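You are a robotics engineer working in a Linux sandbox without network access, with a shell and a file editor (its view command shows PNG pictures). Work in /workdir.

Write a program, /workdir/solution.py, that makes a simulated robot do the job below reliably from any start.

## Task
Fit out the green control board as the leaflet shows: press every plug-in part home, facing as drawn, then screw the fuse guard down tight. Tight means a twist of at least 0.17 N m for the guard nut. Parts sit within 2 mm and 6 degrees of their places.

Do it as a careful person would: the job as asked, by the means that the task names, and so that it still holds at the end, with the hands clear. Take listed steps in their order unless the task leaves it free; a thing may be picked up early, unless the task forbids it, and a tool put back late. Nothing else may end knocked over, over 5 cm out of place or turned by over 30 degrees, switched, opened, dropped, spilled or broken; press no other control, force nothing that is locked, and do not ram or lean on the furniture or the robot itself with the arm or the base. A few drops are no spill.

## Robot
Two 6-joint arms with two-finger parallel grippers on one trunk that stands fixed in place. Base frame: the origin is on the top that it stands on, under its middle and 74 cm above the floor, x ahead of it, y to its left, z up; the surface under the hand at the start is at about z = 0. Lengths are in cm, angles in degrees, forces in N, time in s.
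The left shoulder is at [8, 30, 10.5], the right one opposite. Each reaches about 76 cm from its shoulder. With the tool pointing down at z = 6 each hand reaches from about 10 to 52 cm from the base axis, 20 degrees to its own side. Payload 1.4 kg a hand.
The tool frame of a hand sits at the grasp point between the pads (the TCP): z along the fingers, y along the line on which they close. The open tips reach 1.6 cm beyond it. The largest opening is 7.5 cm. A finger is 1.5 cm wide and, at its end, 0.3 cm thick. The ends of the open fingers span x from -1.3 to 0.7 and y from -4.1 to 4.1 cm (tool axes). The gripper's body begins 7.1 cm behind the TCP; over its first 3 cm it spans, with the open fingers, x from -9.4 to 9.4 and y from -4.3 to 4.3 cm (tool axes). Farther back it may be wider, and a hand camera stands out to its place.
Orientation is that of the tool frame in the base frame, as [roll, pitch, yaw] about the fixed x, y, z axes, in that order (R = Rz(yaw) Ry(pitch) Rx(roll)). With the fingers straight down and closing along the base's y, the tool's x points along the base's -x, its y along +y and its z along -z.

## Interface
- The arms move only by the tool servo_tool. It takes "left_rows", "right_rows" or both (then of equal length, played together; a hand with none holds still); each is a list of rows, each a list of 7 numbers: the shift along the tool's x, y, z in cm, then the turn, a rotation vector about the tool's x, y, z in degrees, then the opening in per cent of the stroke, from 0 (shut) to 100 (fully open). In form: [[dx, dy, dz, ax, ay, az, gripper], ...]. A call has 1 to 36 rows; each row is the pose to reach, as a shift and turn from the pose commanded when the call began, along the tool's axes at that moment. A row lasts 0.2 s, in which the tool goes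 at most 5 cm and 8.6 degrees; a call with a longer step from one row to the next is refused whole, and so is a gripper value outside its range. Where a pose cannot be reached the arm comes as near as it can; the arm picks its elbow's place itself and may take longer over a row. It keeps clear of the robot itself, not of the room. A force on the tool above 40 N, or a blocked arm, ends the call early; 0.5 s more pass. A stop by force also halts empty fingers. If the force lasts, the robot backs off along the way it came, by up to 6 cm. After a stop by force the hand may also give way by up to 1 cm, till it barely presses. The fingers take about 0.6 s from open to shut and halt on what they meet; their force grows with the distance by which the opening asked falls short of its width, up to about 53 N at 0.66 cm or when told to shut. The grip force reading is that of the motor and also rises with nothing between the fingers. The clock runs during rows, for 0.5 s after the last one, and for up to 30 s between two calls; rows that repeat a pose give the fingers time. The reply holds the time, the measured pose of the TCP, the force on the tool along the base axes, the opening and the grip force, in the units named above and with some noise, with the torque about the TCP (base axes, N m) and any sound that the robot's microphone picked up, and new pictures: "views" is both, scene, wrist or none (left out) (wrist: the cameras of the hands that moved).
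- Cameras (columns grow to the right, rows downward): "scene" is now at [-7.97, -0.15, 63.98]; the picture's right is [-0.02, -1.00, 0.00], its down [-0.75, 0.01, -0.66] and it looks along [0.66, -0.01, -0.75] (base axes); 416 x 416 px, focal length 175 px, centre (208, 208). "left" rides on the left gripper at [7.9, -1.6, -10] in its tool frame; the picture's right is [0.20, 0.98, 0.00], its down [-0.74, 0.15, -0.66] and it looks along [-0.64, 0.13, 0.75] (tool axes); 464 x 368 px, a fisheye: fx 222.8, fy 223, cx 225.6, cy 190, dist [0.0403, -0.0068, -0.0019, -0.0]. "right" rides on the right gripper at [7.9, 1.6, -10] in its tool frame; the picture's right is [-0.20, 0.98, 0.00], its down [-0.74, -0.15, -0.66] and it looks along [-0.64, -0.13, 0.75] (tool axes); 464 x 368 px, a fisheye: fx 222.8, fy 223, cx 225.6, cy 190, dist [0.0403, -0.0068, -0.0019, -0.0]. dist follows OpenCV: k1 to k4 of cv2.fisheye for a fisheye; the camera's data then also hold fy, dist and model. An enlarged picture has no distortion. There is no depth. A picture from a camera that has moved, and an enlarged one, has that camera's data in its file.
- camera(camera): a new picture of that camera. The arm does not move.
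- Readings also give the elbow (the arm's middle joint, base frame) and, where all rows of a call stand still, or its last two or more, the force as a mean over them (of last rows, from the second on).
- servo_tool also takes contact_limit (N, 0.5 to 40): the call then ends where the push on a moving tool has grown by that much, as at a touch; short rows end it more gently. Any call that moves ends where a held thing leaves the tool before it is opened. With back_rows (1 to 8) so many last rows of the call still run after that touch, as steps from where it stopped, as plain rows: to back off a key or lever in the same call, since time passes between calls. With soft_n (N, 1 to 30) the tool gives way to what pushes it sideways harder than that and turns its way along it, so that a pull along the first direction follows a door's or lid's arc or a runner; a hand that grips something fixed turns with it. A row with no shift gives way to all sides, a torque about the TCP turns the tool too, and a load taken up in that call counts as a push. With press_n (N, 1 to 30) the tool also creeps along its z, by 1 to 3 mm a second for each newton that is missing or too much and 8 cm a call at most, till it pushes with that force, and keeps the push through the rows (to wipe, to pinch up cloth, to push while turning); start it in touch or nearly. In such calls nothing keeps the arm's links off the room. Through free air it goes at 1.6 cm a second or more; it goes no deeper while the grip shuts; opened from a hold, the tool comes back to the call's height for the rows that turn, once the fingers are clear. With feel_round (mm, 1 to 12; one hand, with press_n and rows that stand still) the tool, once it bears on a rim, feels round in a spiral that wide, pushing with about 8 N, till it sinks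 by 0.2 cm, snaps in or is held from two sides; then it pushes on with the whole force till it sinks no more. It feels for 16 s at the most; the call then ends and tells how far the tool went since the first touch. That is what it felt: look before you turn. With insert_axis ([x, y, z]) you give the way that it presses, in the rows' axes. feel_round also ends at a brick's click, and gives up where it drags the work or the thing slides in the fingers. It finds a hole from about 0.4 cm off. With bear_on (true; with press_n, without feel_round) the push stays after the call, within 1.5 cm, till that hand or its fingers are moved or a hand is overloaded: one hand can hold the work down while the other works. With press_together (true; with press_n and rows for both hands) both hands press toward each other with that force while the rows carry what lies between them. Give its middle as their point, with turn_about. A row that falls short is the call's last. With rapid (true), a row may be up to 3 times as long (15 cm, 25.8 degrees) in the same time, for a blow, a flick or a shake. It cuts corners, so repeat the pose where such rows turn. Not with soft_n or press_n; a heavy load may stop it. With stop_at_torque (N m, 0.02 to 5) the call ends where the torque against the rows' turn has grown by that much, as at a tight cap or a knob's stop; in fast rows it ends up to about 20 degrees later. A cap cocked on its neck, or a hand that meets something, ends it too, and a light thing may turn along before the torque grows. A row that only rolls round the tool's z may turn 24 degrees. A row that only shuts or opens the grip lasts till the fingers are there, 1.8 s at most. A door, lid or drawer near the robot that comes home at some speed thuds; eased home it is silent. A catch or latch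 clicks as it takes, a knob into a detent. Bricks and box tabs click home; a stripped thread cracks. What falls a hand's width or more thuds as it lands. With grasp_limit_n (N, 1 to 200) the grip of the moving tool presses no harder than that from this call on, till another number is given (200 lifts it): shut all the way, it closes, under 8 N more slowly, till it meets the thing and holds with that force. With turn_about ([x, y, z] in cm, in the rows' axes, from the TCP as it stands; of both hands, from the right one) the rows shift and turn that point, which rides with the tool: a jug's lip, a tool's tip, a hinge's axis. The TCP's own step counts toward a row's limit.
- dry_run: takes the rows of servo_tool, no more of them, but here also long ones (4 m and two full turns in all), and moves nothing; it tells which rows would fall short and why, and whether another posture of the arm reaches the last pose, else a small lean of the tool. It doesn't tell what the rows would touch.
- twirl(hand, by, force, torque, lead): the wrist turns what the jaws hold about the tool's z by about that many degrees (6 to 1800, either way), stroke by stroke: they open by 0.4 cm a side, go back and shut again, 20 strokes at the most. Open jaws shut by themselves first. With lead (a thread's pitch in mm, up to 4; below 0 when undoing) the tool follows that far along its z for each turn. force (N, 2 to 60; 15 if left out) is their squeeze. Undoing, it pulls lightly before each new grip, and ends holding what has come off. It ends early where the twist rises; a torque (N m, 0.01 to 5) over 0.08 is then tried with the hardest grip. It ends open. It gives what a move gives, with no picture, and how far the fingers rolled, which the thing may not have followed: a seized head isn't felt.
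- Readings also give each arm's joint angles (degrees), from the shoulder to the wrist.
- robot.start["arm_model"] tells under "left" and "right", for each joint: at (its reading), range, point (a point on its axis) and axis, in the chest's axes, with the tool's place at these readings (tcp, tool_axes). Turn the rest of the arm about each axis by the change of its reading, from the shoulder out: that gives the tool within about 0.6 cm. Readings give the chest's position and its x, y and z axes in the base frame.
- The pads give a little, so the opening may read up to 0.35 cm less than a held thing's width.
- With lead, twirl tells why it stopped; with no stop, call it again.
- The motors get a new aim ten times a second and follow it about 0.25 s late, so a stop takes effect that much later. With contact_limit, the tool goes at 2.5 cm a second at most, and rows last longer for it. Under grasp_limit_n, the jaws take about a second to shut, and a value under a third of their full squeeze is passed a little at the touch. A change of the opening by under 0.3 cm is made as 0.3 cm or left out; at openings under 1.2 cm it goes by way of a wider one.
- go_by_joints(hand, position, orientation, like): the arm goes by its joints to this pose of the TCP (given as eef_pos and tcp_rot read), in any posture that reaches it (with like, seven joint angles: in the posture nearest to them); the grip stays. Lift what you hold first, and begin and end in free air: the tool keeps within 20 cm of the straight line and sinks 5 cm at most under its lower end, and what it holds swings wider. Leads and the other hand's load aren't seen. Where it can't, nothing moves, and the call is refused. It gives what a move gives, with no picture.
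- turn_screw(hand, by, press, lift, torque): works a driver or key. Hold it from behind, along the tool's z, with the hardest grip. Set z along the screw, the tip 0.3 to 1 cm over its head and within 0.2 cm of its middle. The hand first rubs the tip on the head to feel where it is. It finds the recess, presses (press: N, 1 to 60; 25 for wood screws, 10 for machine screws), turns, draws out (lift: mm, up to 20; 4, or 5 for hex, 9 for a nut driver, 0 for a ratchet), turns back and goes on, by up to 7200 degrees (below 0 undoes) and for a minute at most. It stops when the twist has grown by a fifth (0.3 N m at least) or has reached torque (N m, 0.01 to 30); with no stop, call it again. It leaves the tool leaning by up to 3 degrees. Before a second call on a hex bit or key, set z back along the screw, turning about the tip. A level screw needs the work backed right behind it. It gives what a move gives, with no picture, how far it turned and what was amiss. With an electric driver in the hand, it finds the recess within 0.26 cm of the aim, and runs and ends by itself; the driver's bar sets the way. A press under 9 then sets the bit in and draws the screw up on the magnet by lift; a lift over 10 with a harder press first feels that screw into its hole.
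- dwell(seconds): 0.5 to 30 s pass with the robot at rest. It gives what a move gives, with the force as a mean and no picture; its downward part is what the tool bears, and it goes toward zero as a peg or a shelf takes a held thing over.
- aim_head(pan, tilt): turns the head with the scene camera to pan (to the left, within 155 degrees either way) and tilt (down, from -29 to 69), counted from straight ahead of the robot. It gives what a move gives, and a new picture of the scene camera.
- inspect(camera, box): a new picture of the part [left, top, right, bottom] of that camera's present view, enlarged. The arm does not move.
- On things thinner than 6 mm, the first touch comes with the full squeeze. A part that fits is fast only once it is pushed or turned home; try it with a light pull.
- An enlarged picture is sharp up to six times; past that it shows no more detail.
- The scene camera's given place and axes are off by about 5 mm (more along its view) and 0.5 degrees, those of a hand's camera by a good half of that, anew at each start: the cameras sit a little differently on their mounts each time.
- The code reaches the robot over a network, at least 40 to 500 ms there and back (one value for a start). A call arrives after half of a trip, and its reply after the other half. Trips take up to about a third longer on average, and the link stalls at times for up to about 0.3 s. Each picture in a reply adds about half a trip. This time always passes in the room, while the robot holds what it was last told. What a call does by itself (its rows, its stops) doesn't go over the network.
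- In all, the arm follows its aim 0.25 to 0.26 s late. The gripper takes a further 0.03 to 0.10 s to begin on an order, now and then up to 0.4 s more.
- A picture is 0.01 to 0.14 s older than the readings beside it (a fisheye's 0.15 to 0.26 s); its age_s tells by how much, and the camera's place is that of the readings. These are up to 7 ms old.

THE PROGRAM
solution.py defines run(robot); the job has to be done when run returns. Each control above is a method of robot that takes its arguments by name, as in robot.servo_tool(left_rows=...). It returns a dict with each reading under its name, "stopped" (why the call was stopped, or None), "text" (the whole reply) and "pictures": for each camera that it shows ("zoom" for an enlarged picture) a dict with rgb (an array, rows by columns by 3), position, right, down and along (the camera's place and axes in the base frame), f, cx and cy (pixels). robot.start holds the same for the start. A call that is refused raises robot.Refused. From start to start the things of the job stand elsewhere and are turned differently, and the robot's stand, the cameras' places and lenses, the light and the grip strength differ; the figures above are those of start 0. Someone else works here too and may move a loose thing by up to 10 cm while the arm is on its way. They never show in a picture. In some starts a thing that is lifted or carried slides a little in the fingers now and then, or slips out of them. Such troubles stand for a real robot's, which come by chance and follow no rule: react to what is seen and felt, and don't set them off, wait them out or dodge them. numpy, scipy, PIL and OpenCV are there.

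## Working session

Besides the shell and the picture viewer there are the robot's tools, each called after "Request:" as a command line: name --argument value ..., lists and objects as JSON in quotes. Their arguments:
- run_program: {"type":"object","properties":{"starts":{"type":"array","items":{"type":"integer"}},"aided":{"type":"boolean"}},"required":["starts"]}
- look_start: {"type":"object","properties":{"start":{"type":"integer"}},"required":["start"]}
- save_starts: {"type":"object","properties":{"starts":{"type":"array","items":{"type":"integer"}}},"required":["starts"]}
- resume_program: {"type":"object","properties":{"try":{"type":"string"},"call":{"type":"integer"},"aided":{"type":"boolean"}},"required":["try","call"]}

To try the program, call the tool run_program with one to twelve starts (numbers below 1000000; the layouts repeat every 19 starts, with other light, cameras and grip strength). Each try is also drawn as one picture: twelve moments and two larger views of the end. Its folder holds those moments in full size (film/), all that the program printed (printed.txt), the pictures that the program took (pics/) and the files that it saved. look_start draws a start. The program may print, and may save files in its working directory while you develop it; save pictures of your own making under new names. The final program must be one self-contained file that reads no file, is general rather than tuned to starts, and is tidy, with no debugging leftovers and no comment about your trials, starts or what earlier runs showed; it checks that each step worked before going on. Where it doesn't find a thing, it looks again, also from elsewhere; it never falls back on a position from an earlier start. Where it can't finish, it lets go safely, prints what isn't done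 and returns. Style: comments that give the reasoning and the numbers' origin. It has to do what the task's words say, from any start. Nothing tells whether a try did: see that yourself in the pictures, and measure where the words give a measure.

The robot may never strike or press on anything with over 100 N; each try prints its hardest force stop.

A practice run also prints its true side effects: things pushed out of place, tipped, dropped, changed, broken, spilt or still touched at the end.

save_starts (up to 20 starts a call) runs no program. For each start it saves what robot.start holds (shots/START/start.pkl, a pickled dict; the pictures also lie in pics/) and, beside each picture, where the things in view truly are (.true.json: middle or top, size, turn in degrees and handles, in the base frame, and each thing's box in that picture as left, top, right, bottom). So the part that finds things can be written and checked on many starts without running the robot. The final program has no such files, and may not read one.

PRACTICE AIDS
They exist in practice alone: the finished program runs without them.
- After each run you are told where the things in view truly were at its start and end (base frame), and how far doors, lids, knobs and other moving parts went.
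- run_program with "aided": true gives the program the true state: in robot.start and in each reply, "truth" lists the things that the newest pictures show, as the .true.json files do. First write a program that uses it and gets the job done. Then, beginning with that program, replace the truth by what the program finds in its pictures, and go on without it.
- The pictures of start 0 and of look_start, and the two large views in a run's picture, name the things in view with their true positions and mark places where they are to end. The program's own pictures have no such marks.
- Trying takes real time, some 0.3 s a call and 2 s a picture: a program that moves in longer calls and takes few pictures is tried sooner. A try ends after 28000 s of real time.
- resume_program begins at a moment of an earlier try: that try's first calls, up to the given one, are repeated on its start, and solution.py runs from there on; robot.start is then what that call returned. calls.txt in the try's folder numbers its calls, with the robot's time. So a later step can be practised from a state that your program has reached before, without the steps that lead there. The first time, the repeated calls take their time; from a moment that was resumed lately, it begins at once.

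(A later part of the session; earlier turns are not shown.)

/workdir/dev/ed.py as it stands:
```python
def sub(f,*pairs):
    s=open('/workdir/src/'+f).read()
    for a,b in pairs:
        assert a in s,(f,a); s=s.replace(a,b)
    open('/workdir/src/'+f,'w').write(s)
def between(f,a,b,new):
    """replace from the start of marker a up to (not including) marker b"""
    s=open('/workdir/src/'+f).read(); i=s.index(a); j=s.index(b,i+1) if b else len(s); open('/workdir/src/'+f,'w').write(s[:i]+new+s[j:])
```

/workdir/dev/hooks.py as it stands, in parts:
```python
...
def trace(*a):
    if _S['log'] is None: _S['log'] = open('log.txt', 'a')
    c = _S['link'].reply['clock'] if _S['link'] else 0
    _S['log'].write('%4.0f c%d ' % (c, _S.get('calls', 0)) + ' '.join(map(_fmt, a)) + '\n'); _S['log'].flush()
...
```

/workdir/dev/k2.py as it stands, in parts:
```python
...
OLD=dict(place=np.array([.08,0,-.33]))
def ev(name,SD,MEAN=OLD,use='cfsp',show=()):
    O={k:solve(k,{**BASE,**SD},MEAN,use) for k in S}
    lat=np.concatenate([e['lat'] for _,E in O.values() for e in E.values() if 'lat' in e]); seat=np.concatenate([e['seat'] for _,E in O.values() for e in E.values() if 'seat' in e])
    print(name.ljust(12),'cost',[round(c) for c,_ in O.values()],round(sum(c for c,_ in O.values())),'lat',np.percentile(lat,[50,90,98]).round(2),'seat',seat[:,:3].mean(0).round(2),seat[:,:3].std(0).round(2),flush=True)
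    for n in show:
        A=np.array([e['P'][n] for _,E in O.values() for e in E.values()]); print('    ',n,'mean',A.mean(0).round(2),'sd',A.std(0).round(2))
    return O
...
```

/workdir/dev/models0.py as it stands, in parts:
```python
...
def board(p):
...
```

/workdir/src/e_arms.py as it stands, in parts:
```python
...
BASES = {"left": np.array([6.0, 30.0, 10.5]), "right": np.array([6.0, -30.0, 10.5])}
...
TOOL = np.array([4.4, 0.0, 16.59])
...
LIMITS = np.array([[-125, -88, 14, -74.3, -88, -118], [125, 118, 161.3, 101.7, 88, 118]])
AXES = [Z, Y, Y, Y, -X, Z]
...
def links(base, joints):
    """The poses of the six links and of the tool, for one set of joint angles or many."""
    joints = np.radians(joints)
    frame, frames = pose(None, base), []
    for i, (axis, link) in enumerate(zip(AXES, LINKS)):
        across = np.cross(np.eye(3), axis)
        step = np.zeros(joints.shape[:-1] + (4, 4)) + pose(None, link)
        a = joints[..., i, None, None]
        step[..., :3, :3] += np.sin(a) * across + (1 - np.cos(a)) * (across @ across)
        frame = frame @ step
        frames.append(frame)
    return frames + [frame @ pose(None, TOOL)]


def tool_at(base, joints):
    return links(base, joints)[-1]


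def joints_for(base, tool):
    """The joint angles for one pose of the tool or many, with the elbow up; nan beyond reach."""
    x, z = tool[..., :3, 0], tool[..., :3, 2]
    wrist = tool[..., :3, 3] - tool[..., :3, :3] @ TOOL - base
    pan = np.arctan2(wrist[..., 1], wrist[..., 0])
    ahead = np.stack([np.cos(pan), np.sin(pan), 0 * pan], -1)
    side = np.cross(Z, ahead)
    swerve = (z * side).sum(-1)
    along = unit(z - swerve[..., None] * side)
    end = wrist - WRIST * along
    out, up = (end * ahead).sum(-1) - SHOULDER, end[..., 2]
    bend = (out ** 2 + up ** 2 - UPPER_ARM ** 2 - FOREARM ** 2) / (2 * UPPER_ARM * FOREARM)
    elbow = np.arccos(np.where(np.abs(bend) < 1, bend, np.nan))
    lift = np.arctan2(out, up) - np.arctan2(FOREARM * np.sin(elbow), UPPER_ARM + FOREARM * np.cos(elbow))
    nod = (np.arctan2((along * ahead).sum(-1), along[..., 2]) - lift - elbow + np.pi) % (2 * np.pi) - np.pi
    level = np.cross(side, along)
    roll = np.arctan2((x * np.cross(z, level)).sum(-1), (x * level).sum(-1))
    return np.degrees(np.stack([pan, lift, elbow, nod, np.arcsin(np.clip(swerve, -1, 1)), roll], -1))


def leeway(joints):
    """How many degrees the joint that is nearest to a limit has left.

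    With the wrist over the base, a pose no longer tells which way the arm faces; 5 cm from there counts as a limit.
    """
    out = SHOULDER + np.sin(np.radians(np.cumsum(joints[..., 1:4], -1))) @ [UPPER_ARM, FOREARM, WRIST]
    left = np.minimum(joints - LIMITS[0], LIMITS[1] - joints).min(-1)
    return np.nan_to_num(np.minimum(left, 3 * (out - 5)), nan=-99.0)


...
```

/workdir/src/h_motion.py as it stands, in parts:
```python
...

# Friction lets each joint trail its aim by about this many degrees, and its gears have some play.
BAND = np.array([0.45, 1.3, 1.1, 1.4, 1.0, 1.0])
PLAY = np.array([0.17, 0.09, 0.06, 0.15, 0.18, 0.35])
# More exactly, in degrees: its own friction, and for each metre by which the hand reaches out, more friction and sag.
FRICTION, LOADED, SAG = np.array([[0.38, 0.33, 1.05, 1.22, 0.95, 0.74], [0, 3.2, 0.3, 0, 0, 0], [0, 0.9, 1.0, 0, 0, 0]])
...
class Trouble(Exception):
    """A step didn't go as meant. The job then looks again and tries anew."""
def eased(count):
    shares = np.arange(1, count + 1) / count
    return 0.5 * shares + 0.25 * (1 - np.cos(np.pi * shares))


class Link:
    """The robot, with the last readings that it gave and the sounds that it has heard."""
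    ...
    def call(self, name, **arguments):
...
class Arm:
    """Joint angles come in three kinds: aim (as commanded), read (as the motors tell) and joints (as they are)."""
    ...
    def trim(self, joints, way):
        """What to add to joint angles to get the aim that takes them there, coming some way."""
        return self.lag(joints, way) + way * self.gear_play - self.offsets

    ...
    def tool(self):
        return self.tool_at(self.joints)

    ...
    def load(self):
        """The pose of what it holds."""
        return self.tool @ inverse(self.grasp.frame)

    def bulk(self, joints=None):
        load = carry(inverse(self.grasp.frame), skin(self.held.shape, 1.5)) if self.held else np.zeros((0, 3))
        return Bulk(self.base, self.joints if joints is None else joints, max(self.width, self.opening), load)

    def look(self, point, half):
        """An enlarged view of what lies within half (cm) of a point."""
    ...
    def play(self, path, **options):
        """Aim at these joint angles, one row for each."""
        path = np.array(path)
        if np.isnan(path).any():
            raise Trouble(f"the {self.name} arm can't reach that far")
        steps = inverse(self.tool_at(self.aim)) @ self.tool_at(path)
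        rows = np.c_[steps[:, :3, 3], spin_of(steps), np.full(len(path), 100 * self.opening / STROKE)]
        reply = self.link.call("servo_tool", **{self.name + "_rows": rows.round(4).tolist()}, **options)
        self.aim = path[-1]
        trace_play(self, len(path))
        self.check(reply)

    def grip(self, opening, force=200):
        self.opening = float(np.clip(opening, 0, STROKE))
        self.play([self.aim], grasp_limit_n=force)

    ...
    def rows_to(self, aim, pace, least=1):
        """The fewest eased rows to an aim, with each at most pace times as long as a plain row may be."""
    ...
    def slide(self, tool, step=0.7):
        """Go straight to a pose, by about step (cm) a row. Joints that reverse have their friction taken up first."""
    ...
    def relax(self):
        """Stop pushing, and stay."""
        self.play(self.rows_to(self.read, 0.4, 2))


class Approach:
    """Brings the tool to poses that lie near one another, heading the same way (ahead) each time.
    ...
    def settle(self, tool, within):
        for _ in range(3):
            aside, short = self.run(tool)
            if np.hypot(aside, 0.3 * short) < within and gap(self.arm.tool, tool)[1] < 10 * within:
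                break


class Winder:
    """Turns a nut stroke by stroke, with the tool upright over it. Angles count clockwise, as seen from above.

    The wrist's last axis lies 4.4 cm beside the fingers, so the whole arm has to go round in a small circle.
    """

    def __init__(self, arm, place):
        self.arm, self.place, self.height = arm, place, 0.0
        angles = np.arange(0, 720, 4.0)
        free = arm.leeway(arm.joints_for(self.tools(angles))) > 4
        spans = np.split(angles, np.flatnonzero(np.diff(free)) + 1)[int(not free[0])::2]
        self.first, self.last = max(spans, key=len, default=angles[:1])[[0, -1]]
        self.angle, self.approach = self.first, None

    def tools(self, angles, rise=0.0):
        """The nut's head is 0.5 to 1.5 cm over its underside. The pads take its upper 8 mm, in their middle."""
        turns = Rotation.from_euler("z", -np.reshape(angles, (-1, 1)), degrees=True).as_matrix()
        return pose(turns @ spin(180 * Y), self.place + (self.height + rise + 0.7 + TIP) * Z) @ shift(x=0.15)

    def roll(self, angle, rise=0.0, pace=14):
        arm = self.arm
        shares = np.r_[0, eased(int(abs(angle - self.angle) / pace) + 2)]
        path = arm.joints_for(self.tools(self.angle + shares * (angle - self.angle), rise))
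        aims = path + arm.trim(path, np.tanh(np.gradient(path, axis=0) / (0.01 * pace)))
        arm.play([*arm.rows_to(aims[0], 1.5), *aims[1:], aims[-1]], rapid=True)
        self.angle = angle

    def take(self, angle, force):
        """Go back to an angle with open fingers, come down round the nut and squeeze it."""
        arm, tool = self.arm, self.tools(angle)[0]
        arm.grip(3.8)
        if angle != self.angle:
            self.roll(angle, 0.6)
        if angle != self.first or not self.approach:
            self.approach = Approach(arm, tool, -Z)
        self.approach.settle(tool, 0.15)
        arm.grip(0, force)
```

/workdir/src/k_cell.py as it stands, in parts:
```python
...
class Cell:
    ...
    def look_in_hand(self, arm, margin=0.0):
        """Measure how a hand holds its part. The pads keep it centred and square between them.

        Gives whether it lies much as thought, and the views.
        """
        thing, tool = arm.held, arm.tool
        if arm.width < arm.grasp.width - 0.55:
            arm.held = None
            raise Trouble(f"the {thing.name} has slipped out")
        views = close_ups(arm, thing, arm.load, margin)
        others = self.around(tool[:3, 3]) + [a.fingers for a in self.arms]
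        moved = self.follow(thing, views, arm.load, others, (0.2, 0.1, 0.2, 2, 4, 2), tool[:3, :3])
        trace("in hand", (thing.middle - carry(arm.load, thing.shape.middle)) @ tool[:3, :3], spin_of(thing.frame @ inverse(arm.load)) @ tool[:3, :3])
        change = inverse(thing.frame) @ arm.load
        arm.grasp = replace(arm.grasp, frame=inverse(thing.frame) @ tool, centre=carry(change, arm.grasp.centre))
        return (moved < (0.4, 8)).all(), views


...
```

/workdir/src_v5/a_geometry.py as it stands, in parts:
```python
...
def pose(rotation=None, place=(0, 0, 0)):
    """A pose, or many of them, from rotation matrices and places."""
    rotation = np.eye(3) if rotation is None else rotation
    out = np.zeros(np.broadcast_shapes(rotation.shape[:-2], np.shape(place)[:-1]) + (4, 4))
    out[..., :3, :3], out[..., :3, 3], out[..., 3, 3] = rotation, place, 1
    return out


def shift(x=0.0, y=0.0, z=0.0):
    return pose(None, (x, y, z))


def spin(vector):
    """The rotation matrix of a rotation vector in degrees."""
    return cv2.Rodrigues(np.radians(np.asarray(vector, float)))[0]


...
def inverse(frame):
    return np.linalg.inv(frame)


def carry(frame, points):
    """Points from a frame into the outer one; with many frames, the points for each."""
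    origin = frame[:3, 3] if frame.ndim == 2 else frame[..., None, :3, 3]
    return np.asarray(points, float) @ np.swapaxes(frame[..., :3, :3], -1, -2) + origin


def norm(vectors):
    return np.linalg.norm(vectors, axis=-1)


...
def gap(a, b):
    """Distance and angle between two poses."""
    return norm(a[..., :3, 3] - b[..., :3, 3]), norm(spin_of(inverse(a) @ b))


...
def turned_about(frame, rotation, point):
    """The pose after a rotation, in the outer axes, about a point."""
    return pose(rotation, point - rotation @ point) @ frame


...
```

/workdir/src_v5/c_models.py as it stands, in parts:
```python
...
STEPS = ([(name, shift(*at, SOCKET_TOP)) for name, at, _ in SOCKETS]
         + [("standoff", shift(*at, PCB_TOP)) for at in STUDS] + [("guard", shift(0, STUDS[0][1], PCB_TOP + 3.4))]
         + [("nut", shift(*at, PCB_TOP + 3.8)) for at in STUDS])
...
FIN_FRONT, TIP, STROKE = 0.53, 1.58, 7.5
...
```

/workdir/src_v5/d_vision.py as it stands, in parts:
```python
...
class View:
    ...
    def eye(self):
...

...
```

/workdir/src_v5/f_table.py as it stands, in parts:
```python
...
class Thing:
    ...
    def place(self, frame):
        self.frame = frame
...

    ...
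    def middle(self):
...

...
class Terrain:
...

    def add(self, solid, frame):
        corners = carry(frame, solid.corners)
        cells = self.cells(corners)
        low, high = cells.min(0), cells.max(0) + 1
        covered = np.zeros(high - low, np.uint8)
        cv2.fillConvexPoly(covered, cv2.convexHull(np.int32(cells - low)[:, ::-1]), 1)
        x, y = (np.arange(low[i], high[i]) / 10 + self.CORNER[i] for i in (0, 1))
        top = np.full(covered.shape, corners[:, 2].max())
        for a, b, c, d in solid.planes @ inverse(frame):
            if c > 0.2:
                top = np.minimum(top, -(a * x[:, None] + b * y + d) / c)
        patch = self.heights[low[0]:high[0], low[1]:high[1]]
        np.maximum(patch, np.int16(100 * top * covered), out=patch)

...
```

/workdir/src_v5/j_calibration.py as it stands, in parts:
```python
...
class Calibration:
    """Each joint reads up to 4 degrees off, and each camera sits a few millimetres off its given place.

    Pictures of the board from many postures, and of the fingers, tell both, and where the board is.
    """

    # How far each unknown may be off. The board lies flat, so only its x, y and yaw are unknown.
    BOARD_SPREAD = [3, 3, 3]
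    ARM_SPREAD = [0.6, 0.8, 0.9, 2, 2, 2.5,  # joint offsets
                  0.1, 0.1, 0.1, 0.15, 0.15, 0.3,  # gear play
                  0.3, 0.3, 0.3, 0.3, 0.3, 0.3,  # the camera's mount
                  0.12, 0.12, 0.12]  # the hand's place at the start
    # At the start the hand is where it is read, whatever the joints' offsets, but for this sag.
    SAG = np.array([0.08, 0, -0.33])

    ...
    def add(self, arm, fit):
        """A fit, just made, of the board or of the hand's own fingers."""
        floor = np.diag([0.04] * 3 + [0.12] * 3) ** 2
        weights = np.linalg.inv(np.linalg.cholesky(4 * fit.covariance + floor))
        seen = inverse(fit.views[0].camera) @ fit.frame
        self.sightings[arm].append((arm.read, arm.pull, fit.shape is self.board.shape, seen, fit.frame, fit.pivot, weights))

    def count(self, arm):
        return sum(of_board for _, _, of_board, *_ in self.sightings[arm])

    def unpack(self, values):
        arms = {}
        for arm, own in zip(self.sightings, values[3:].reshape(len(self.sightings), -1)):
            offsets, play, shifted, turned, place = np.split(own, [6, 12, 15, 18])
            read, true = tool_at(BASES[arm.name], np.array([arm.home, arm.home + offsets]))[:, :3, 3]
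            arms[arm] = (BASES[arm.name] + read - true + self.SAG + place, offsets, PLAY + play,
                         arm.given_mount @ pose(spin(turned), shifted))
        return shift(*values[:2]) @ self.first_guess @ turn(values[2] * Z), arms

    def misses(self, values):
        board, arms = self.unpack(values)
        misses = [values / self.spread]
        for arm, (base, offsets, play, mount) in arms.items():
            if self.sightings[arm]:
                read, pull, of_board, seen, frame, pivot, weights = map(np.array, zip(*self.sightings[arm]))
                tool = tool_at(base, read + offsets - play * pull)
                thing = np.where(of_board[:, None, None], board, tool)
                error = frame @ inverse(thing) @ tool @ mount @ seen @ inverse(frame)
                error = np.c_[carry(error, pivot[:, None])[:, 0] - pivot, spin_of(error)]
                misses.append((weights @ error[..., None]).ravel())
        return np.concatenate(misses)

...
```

```bash
cd /workdir/dev && cat > k3.py <<'E'
from k2 import *
def e2(name,SD,M):
    O=ev(name,SD,M,'cf'); print('       ',*['%d%s %.2f'%(k,h[0],np.percentile(e['lat'],85)) for k,(_,E) in O.items() for h,e in E.items() if 'lat' in e], 'al',np.percentile(np.concatenate([e['al'] for _,E in O.values() for e in E.values() if 'lat' in e]),[5,50,95]).round(2))
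T=dict(tilt=[.35,.45],off=[.5,.55,.55,1.7,1.5,2.6],place=[.14]*3); a=np.array
M=dict(tilt=a([.1,-.95]),off=a([0,.75,0,1.8,0,0]),place=a([0,0,-.1]),play=a([0,-.04,0,0,-.08,-.2]))
if sys.argv[1]=='a':
    e2('old',{},OLD); e2('tilt',T,M)
    e2('+flex',dict(T,flex=[0,.03,.03,.25,.25,0],off=[.5,.45,.5,1.7,1.5,2.6]),dict(M,flex=a([0,.045,0,.2,0,0]),off=a([0,.15,0,1.8,0,0]),place=a([0,0,.06])))
else:
    e2('+flex0',dict(T),dict(M,flex=a([0,.045,0,.2,0,0]),off=a([0,.15,0,1.8,0,0]),place=a([0,0,.06])))
    e2('+gain',dict(T,gain=[.4,.4,.4,.6,.5,0]),dict(M,gain=a([0,.6,0,-.25,.35,0])))
    e2('+flex+hand',dict(T,flex=[0,.03,.03,.25,.25,0],hand=[.05,.05,.1,.1,.1,.5],off=[.5,.45,.5,1.7,1.5,2.6]),dict(M,flex=a([0,.045,0,.2,0,0]),off=a([0,.15,0,1.8,0,0]),place=a([0,0,.06]),hand=a([-.08,0,.05,0,-.45,0])))
E
(python k3.py a > /tmp/a.txt 2>&1 & python k3.py b > /tmp/b.txt 2>&1; wait); cat /tmp/a.txt /tmp/b.txt
```

```text
old          cost [129, 122, 223, 128, 59, 95, 100, 102, 164] 1122 lat [0.27 0.68 1.26] seat [-0.05  0.06  0.14] [0.1  0.17 0.15]
        0l 0.28 0r 0.35 12l 0.23 12r 1.29 2l 0.61 2r 0.59 8l 0.18 21l 0.42 21r 1.23 22l 0.41 22r 0.35 24r 0.19 27l 0.25 27r 0.47 5l 0.61 5r 0.39 al [-0.59  0.    0.57]
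tilt         cost [111, 95, 178, 109, 41, 91, 71, 84, 163] 943 lat [0.23 0.5  0.75] seat [-0.03  0.05  0.17] [0.09 0.16 0.14]
        0l 0.28 0r 0.25 12l 0.22 12r 1.02 2l 0.49 2r 0.40 8l 0.12 21l 0.33 21r 0.69 22l 0.29 22r 0.23 24r 0.14 27l 0.26 27r 0.20 5l 0.53 5r 0.38 al [-0.39 -0.08  0.53]
+flex        cost [103, 90, 172, 103, 39, 85, 67, 81, 137] 878 lat [0.21 0.45 0.74] seat [-0.02  0.04  0.04] [0.1  0.18 0.07]
        0l 0.28 0r 0.17 12l 0.25 12r 0.99 2l 0.50 2r 0.28 8l 0.15 21l 0.33 21r 0.49 22l 0.27 22r 0.22 24r 0.17 27l 0.25 27r 0.17 5l 0.58 5r 0.34 al [-0.39  0.01  0.73]
+flex0       cost [104, 92, 178, 108, 40, 90, 70, 82, 163] 928 lat [0.2  0.45 0.68] seat [-0.04  0.04  0.06] [0.09 0.16 0.14]
        0l 0.26 0r 0.17 12l 0.24 12r 0.98 2l 0.43 2r 0.35 8l 0.13 21l 0.28 21r 0.56 22l 0.26 22r 0.22 24r 0.15 27l 0.23 27r 0.21 5l 0.57 5r 0.31 al [-0.38 -0.02  0.58]
+gain        cost [105, 84, 168, 103, 39, 73, 64, 79, 128] 841 lat [0.2  0.41 0.78] seat [-0.03  0.04  0.  ] [0.11 0.18 0.07]
        0l 0.25 0r 0.15 12l 0.24 12r 1.01 2l 0.47 2r 0.19 8l 0.11 21l 0.34 21r 0.42 22l 0.26 22r 0.28 24r 0.13 27l 0.24 27r 0.15 5l 0.75 5r 0.36 al [-0.38 -0.02  0.6 ]
+flex+hand   cost [80, 72, 157, 86, 36, 83, 55, 64, 116] 750 lat [0.21 0.4  0.74] seat [-0.04  0.06  0.04] [0.12 0.18 0.07]
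        0l 0.25 0r 0.18 12l 0.21 12r 0.99 2l 0.51 2r 0.21 8l 0.11 21l 0.36 21r 0.39 22l 0.26 22r 0.21 24r 0.16 27l 0.29 27r 0.21 5l 0.58 5r 0.43 al [-0.35  0.05  0.71]
```

```bash
cd /workdir/dev && cat > k3.py <<'E'
import k2
from k2 import *
def lev(q):
    L=links(np.zeros(3),q); hand=(L[5]+L[6])[...,:3,3]/2
    return np.stack([(np.cross(hand-f[...,:3,3],-Z)*(f[...,:3,:3]@a)).sum(-1) for f,a in zip(L,AXES)],-1)/100
k2.torque=lev
def e2(name,SD,M):
    O=ev(name,SD,M,'cf'); print('       ',*['%d%s %.2f'%(k,h[0],np.percentile(e['lat'],85)) for k,(_,E) in O.items() for h,e in E.items() if 'lat' in e], 'al',np.percentile(np.concatenate([e['al'] for _,E in O.values() for e in E.values() if 'lat' in e]),[5,50,95]).round(2))
T=dict(tilt=[.35,.45],off=[.5,.55,.5,1.7,1.5,2.6],place=[.14]*3,flex=[0,1,1,2.5,2.5,0]); a=np.array
M=dict(tilt=a([.1,-.9]),off=a([0,.15,0,1.8,0,0]),place=a([0,0,.06]),play=a([0,-.04,0,0,-.08,-.2]),flex=a([0,1.4,0,1.2,0,0]))
if sys.argv[1]=='a': ev('all',T,M,show=('tilt','flex','off','place','play','mount'))
else: e2('pred',T,M)
E
(python k3.py a > /tmp/a.txt 2>&1 & python k3.py b > /tmp/b.txt 2>&1; wait); cat /tmp/a.txt /tmp/b.txt; grep -n "\.base\|BASES\|\.offsets" ../src/*.py | cut -c1-170
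```

```text
all          cost [180, 202, 226, 117, 75, 142, 105, 128, 193] 1368 lat [0.09 0.2  0.38] seat [-0.    0.01 -0.  ] [0.05 0.13 0.05]
     tilt mean [ 0.1  -0.93] sd [0.25 0.31]
     flex mean [ 0.    1.3  -0.19  1.13  0.51  0.  ] sd [0.   0.7  0.54 2.02 1.46 0.  ]
     off mean [ 0.08  0.12  0.06  1.86 -0.21 -0.25] sd [0.39 0.22 0.31 1.66 1.34 2.53]
     place mean [-0.06 -0.01  0.13] sd [0.08 0.09 0.08]
     play mean [-0.02 -0.04  0.   -0.06 -0.07 -0.25] sd [0.06 0.09 0.04 0.11 0.14 0.29]
     mount mean [-0.02  0.09 -0.2  -0.15 -0.03 -0.03] sd [0.16 0.11 0.36 0.19 0.17 0.16]
pred         cost [102, 90, 170, 101, 39, 84, 67, 81, 127] 861 lat [0.24 0.44 0.76] seat [-0.01  0.05  0.08] [0.11 0.17 0.07]
        0l 0.32 0r 0.25 12l 0.28 12r 1.05 2l 0.55 2r 0.33 8l 0.16 21l 0.31 21r 0.48 22l 0.31 22r 0.25 24r 0.18 27l 0.29 27r 0.24 5l 0.62 5r 0.35 al [-0.38  0.03  0.71]
../src/e_arms.py:8:BASES = {"left": np.array([6.0, 30.0, 10.5]), "right": np.array([6.0, -30.0, 10.5])}
../src/f_table.py:37:     shift(*base[:2])) for base in BASES.values()]
../src/f_table.py:205:        reach = np.min([norm(self.ground - base) for base in BASES.values()], 0)
../src/h_motion.py:55:        self.base, self.mount, self.offsets, self.gear_play = BASES[name], self.given_mount, np.zeros(6), PLAY
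../src/h_motion.py:61:        return tool_at(self.base, joints)
../src/h_motion.py:64:        return joints_for(self.base, tool)
../src/h_motion.py:67:        return np.minimum(leeway(joints), leeway(joints - self.offsets))
../src/h_motion.py:71:        origins = np.stack(links(self.base, joints), -1)[..., :2, 3, :] / 100
../src/h_motion.py:77:        return self.lag(joints, way) + way * self.gear_play - self.offsets
../src/h_motion.py:81:        return joints_for(BASES[self.name], read_pose(self.link.reply, self.name))
../src/h_motion.py:90:        return self.read + self.offsets - self.gear_play * self.pull
../src/h_motion.py:116:                   for link, axis in zip(links(self.base, self.joints), AXES)]
../src/h_motion.py:130:        return Bulk(self.base, self.joints if joints is None else joints, max(self.width, self.opening), load)
../src/h_motion.py:189:        start, end = self.aim, joints - self.offsets
../src/i_plan.py:206:        giver, taker = Bulk(arm.base, joints[0][i], offered.wide), Bulk(arm.other.base, np.array(joints)[1:, i], taken.wide)
../src/j_calibration.py:41:            read, true = tool_at(BASES[arm.name], np.array([arm.home, arm.home + offsets]))[:, :3, 3]
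../src/j_calibration.py:42:            arms[arm] = (BASES[arm.name] + read - true + self.SAG + place, offsets, PLAY + play,
../src/j_calibration.py:68:            arm.base, arm.offsets, arm.gear_play, arm.mount = errors
../src/j_calibration.py:69:        trace("calibration", np.sqrt((self.misses(self.values)[len(self.values):] ** 2).mean()), self.values[:3], *[a.offsets for a in arms])
../src/k_cell.py:10:        self.arms = left, right = [Arm(self.link, name) for name in BASES]
../src/k_cell.py:52:            joints = AWAY + [pan * np.sign(arm.base[1]), 0, 0, 0, 0, 0]
../src/l_job.py:82:                self.examine(thing, min(self.arms, key=lambda arm: norm(arm.base - thing.middle)))
../src/l_job.py:113:                if Bulk(arm.base, joints, holds.wide[first]).own_room(terrain) < 0.5:
../src/l_job.py:260:            if Bulk(arm.base, arm.joints_for(shift(z=1.5) @ tool), arm.grasp.wide).room(terrain) > 1:
```

```bash
cd /workdir/dev && cat > /tmp/e.py <<'E'
from ed import *
sub('e_arms.py',('BASES = {"left": np.array([6.0, 30.0, 10.5]), "right": np.array([6.0, -30.0, 10.5])}','BASES = {"left": shift(6, 30, 10.5), "right": shift(6, -30, 10.5)}'),
('frame, frames = pose(None, base), []','frame, frames = base, []'),
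('''    x, z = tool[..., :3, 0], tool[..., :3, 2]
    wrist = tool[..., :3, 3] - tool[..., :3, :3] @ TOOL - base
''','''    tool = inverse(base) @ tool
    x, z = tool[..., :3, 0], tool[..., :3, 2]
    wrist = tool[..., :3, 3] - tool[..., :3, :3] @ TOOL
'''),
('''def leeway(joints):''','''def levers(joints):
    """The lever, in m, with which the hand's weight pulls each joint forward."""
    frames = links(np.eye(4), joints)
    hand = (frames[5] + frames[6])[..., :3, 3] / 2
    return np.stack([(np.cross(Z, hand - frame[..., :3, 3]) * (frame[..., :3, :3] @ axis)).sum(-1)
                     for frame, axis in zip(frames, AXES)], -1) / 100


def leeway(joints):'''))
sub('f_table.py',('shift(*base[:2]))','shift(*base[:2, 3]))'),('norm(self.ground - base)','norm(self.ground - base[:3, 3])'))
sub('h_motion.py',('''        self.base, self.mount, self.offsets, self.gear_play = BASES[name], self.given_mount, np.zeros(6), PLAY
''','''        self.base, self.mount = BASES[name], self.given_mount
        self.offsets, self.flex, self.gear_play = np.zeros((3, 6))
'''),
('''        origins = np.stack(links(self.base, joints), -1)[..., :2, 3, :] / 100
        levers = np.linalg.norm(origins[..., :6] - origins[..., 5:].mean(-1, keepdims=True), axis=-2)
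        return way * (FRICTION + LOADED * levers) - SAG * levers
''','''        lever = levers(joints)
        return way * (FRICTION + LOADED * np.abs(lever)) - SAG * lever
'''),
('way * self.gear_play - self.offsets','way * self.gear_play - self.offsets - self.flex * levers(joints)'),
('''        return self.read + self.offsets - self.gear_play * self.pull
''','''        return self.read + self.offsets + self.flex * levers(self.read) - self.gear_play * self.pull
'''),
('start, end = self.aim, joints - self.offsets','start, end = self.aim, joints + self.trim(joints, 0)'),
('''PLAY = np.array([0.17, 0.09, 0.06, 0.15, 0.18, 0.35])
''',''),(', and its gears have some play.','.'),
('''        path = np.array(path)
        if np.isnan''','''        path = np.clip(path, *LIMITS)
        if np.isnan'''),
('''    def bulk(self, joints=None):''','''    def correct_grasp(self, expected, seen):
        """The held part was expected at one pose and has been seen at another."""
        change = inverse(seen) @ expected
        self.grasp = replace(self.grasp, frame=change @ self.grasp.frame, centre=carry(change, self.grasp.centre))

    def bulk(self, joints=None):'''))
between('h_motion.py','class Winder:',None,'''class Winder:
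    """Turns a nut stroke by stroke, with the tool upright over it. Angles count clockwise, as seen from above.

    The wrist's last axis lies 4.4 cm beside the fingers, so the whole arm has to go round in a small circle.
    """

    PITCH = 0.1

    def __init__(self, arm, place, height):
        self.arm, self.place, self.height = arm, place, height
        angles = np.arange(0, 720, 4.0)
        free = arm.leeway(arm.joints_for(self.tools(angles))) > 4
        spans = np.split(angles, np.flatnonzero(np.diff(free)) + 1)[int(not free[0])::2]
        self.first, self.last = max(spans, key=len, default=angles[:1])[[0, -1]]
        self.angle, self.approach = self.first, Approach(arm, self.tools(self.first)[0], -Z)

    def tools(self, angles, rise=0.0):
        """The nut's head is 0.5 to 1.5 cm over its underside. The pads take its upper 7 mm, in their middle."""
        turns = Rotation.from_euler("z", -np.reshape(angles, (-1, 1)), degrees=True).as_matrix()
        return pose(turns @ spin(180 * Y), self.place + (self.height + rise + 0.8 + TIP) * Z) @ shift(x=0.15)

    def roll(self, angle, rise=0.0, **options):
        arm, by = self.arm, angle - self.angle
        angles = self.angle + by * np.r_[0, eased(int(abs(by) / 14) + 2)]
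        path, ahead = (arm.joints_for(self.tools(angles + more, rise)) for more in (0, np.sign(by)))
        aims = path + arm.trim(path, np.tanh((ahead - path) / 0.02))
        self.angle = angle
        arm.play([*arm.rows_to(aims[0], 1.5), *aims[1:], aims[-1]], rapid=True, **options)

    def take(self, force):
        """Go back with open fingers, come down round the nut and squeeze it."""
        arm = self.arm
        arm.grip(3.8)
        if self.angle != self.first:
            self.roll(self.first, 0.6)
        self.approach.settle(self.tools(self.first)[0], 0.2)
        arm.grip(0, force)
        trace("wind", arm.width, carry(inverse(self.tools(self.first)[0]), arm.tool[:3, 3]), self.height)
        if not 2.0 < arm.width < 2.4:
            raise Trouble("the fingers missed the nut")

    def stroke(self):
        """Turn as far as the wrist goes, with a grip that slips before the thread comes to harm. False: it resists."""
        self.take(8)
        try:
            self.roll(self.last, stop_at_torque=0.1)
        except Trouble:
            angles = np.arange(self.first, self.last)
            self.angle = angles[gap(self.tools(angles), self.arm.tool)[1].argmin()]
        trace("stroke", self.angle - self.first, self.arm.twist)
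        self.height = max(self.height - self.PITCH * (self.angle - self.first) / 360, 0)
        return self.angle == self.last and self.arm.twist < 0.16

    def tighten(self, torque):
        """Turn on degree by degree, with the full grip. False: the twist hasn't come up to that."""
        self.take(200)
        for step in range(1, 61):
            self.roll(self.first + step)
            trace("twist", step, self.arm.twist, self.arm.aim[5] - self.arm.read[5], self.arm.force)
            if self.arm.twist > torque:
                return True
            if step > 8 and self.arm.twist < 0.12:
                break
        return False
''')
between('j_calibration.py','    # How far each unknown','    def add(','''    # The usual value of each unknown and how far off that it may be, from comparing many calibrations.
    # The board lies flat, so only its x, y and yaw are unknown.
    BOARD = [(0, 3)] * 3
    ARM = [(0.1, 0.5), (0.1, 0.5), (0, 0.5), (1.8, 1.8), (0, 1.6), (0, 2.6),  # the joints' offsets
           (0, 0.01), (1.3, 1), (0, 0.8), (1.2, 2.5), (0.5, 2), (0, 0.01),  # their flex for each metre of lever
           (0.16, 0.1), (0.06, 0.1), (0.06, 0.1), (0.12, 0.15), (0.11, 0.15), (0.13, 0.3),  # their gears' play
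           (0, 0.3), (0, 0.3), (-0.1, 0.35), (0, 0.3), (0, 0.3), (0, 0.3),  # the camera's shift and turn
           (0, 0.2), (0, 0.2), (0.1, 0.2), (0.1, 0.35), (-0.9, 0.45), (0, 0.01)]  # those of the whole arm

    def __init__(self, arms, board):
        self.sightings, self.board, self.first_guess = {arm: [] for arm in arms}, board, board.frame
        self.usual, self.spread = np.transpose(self.BOARD + self.ARM * len(arms))
        self.values = self.usual

''')
between('j_calibration.py','            offsets, play, shifted','        return shift(*values','''            offsets, flex, play, mount, whole = own.reshape(-1, 6)
            # At the start the hand is about where it is read, whatever the joints' offsets.
            read, true = tool_at(BASES[arm.name], np.array([arm.home, arm.home + offsets]))[:, :3, 3]
            base = turned_about(shift(*read - true + whole[:3]) @ BASES[arm.name], spin(whole[3:]), read)
            arms[arm] = base, arm.given_mount @ pose(spin(mount[3:]), mount[:3]), offsets, flex, play
''')
sub('j_calibration.py',('misses = [values / self.spread]','misses = [(values - self.usual) / self.spread]'),('(base, offsets, play, mount) in','(base, mount, offsets, flex, play) in'),
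('read, pull, of_board, seen,','read, lever, pull, of_board, seen,'),('read + offsets - play','read + offsets + flex * lever - play'),
('''        self.sightings[arm].append((arm.read, arm.pull, fit.shape is self.board.shape, seen, fit.frame, fit.pivot, weights))
''','''        self.sightings[arm].append((fit.shape is self.board.shape, arm.read, levers(arm.read), arm.pull,
                                    seen, fit.frame, fit.pivot, weights))
'''),('read, lever, pull, of_board, seen,','of_board, read, lever, pull, seen,'),('for _, _, of_board, *_ in','for of_board, *_ in'),
('arm.base, arm.offsets, arm.gear_play, arm.mount = errors','arm.base, arm.mount, arm.offsets, arm.flex, arm.gear_play = errors'),('*[a.offsets for a in arms])','*self.values[3:].reshape(-1, 6).round(1))'))
sub('k_cell.py',('np.sign(arm.base[1])','np.sign(arm.base[1, 3])'),
('''        change = inverse(thing.frame) @ arm.load
        arm.grasp = replace(arm.grasp, frame=inverse(thing.frame) @ tool, centre=carry(change, arm.grasp.centre))
''','''        arm.correct_grasp(arm.load, thing.frame)
'''))
sub('l_job.py',('norm(arm.base - thing.middle)','norm(arm.base[:3, 3] - thing.middle)'))
E
PYTHONPATH=.:$PYTHONPATH python /tmp/e.py; cd /workdir; cat > tmp/x7.py <<'E'
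import pickle
def run(robot):
    robot.start.setdefault('pictures',{})
    S=pickle.load(open('/workdir/tmp/nut.pkl','rb')); s0=pickle.load(open('/workdir/shots/5/start.pkl','rb'))
    link=Link(robot); now=link.reply; link.reply={**now,'pictures':s0['pictures']}
    arm=Arm(link,'right'); arm.offsets=np.array([-0.17,-0.14,0.23,5.19,-0.41,2.71]); arm.mount=inverse(S['tool'])@S['camera']; arm.grey=S['grey']
    arm.gear_play=PLAY=np.array([0.17, 0.09, 0.06, 0.15, 0.18, 0.35])
    j=S['read0']+arm.offsets-PLAY*np.clip((S['aim0']-S['read0'])/(.85*BAND),-1,1)
    arm.base=shift(*S['tool'][:3,3]-arm.tool_at(j)[:3,3])@arm.base; arm.aim=S['aim']; arm.opening=0
    t=arm.tool[:3,3]; place=min([S['board']@seat for _,seat in STEPS[-2:]],key=lambda p:norm(p[:3,3]-t)); nut=place[:3,3]
    last={}
    def enlarge(camera,frame):
        last['r']=link.call("inspect", camera=camera, box=[float(edge) for edge in frame]); return last['r']["pictures"]["zoom"]
    link.enlarge=enlarge
    def truth(tag):
        v=arm.look(nut+Z,4); T=last['r'].get('truth'); T=T['things'] if isinstance(T,dict) else T
        n=min([x for x in T if 'nut' in x['name']],key=lambda x:norm(np.array(x['centre'])-nut),default=None)
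        trace(tag,'TRUTH',n and {k:v for k,v in n.items() if k not in('box','size','name')},'tool',arm.tool[:3,3],'F',arm.force,'Mz',arm.twist)
        return n
    t0=arm.tool; truth('start')
    arm.slide(shift(z=.8)@t0); n=truth('pulled')
    ap=Approach(arm,t0,-Z)
    if n['centre'][2]>6.7:
        for _ in range(3):
            ap.run(t0,.8,3.5); n=truth('tap')
            if n['centre'][2]<6.6: break
        a=arm.tool_at(arm.aim); arm.play(arm.joints_for(np.array([turned_about(a,spin(x*Z),nut) for x in (8,16,24,32,40,32,24,16,8,0,0)]))); truth('turned')
        arm.slide(shift(z=.8)@t0); n=truth('pulled')
        if n['centre'][2]>6.7:
          for _ in range(3):
            ap.run(t0,.8,3.5); n=truth('tap')
            if n['centre'][2]<6.6: break
    arm.relax()
    W=Winder(arm,nut,.55)
    A=np.arange(W.first,W.last+1); W.angle=A[gap(W.tools(A),arm.tool)[1].argmin()]; trace('range',W.first,W.last,W.angle)
    for k in range(13):
        if not W.stroke():
            truth('resists'); r=W.tighten(.3); truth('tight %s'%r)
            if r: break
    for k in range(12):
        W.roll(W.angle+1); truth('more')
        if arm.twist>.6: break
    r=W.tighten(.3); truth('again %s'%r)
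    arm.grip(3.8); arm.slide(shift(z=3)@arm.tool); truth('end')
E
python dev/build.py 900 tmp/x7.py
```

```text
2570 lines
```

Request:
resume_program --try "018_start24" --call 229 --aided true

```text
start 24: the program ran to its end; ended at 603 s after 110 calls; force stops 0; side effects: none; picture: runs/022_start24/film.png
truly, at the start (base frame, cm): white standoff middle [22.6, -32.4, 1.7], turned -104.0 degrees; fuse guard middle [34.2, -38.2, 2.3], turned -94.0 degrees; yellow fuse middle [48.3, -12.3, 0.5], turned -82.0 degrees; green fuse middle [31.7, 20.7, 1.8], turned 160.0 degrees; orange fuse middle [42.2, 14.6, 1.6], turned -128.0 degrees; blue fuse middle [17.7, 11.2, 0.5], turned -82.0 degrees; driver module middle [16.9, -2.2, 1.4], turned -146.0 degrees; driver module middle [31.2, 7.4, 1.3], turned -3.0 degrees; driver module middle [34.6, -12.0, 2.4], turned 6.0 degrees; cube relay middle [43.3, -1.9, 1.7], turned 54.0 degrees; cube relay middle [48.3, 4.5, 1.7], turned -177.0 degrees; processor module middle [21.8, -8.5, 1.8], turned 21.0 degrees; radio module middle [52.6, 27.8, 1.1], turned 50.0 degrees; arming plug middle [17.3, 18.4, 0.7], turned -20.0 degrees; guard nut middle [44.0, -42.0, 0.8], turned -164.0 degrees; guard nut middle [26.8, -25.4, 0.8], turned 17.0 degrees
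truly, at the end (base frame, cm): fuse guard middle [36.7, -8.6, 5.0], turned 90.0 degrees; yellow fuse middle [48.3, -12.3, 0.5], turned -82.0 degrees; green fuse middle [31.7, 20.7, 1.8], turned 160.0 degrees; orange fuse middle [42.2, 14.6, 1.6], turned -128.0 degrees; blue fuse middle [17.7, 11.2, 0.5], turned -82.0 degrees; driver module middle [16.9, -2.2, 1.4], turned -146.0 degrees; driver module middle [31.2, 7.4, 1.3], turned -3.0 degrees; driver module middle [34.6, -12.0, 2.4], turned 6.0 degrees; cube relay middle [43.3, -1.9, 1.7], turned 54.0 degrees; cube relay middle [48.3, 4.5, 1.7], turned -177.0 degrees; processor module middle [21.8, -8.5, 1.8], turned 21.0 degrees; radio module middle [52.6, 27.8, 1.1], turned 50.0 degrees; arming plug middle [17.3, 18.4, 0.7], turned -20.0 degrees; guard nut middle [44.0, -42.0, 0.8], turned -164.0 degrees; guard nut middle [36.7, 0.3, 6.2], turned -107.0 degrees; module board middle [37.2, 18.5, 1.1], turned -91.0 degrees
```

```bash
cd /workdir; W=200 ./L 021_start24 | grep -v -E '#|run right|^(right|chest|head|stopped)' | head -90
```

```text
ls: cannot access '/workdir/runs/*021_start24': No such file or directory
grep: /log.txt: No such file or directory
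```

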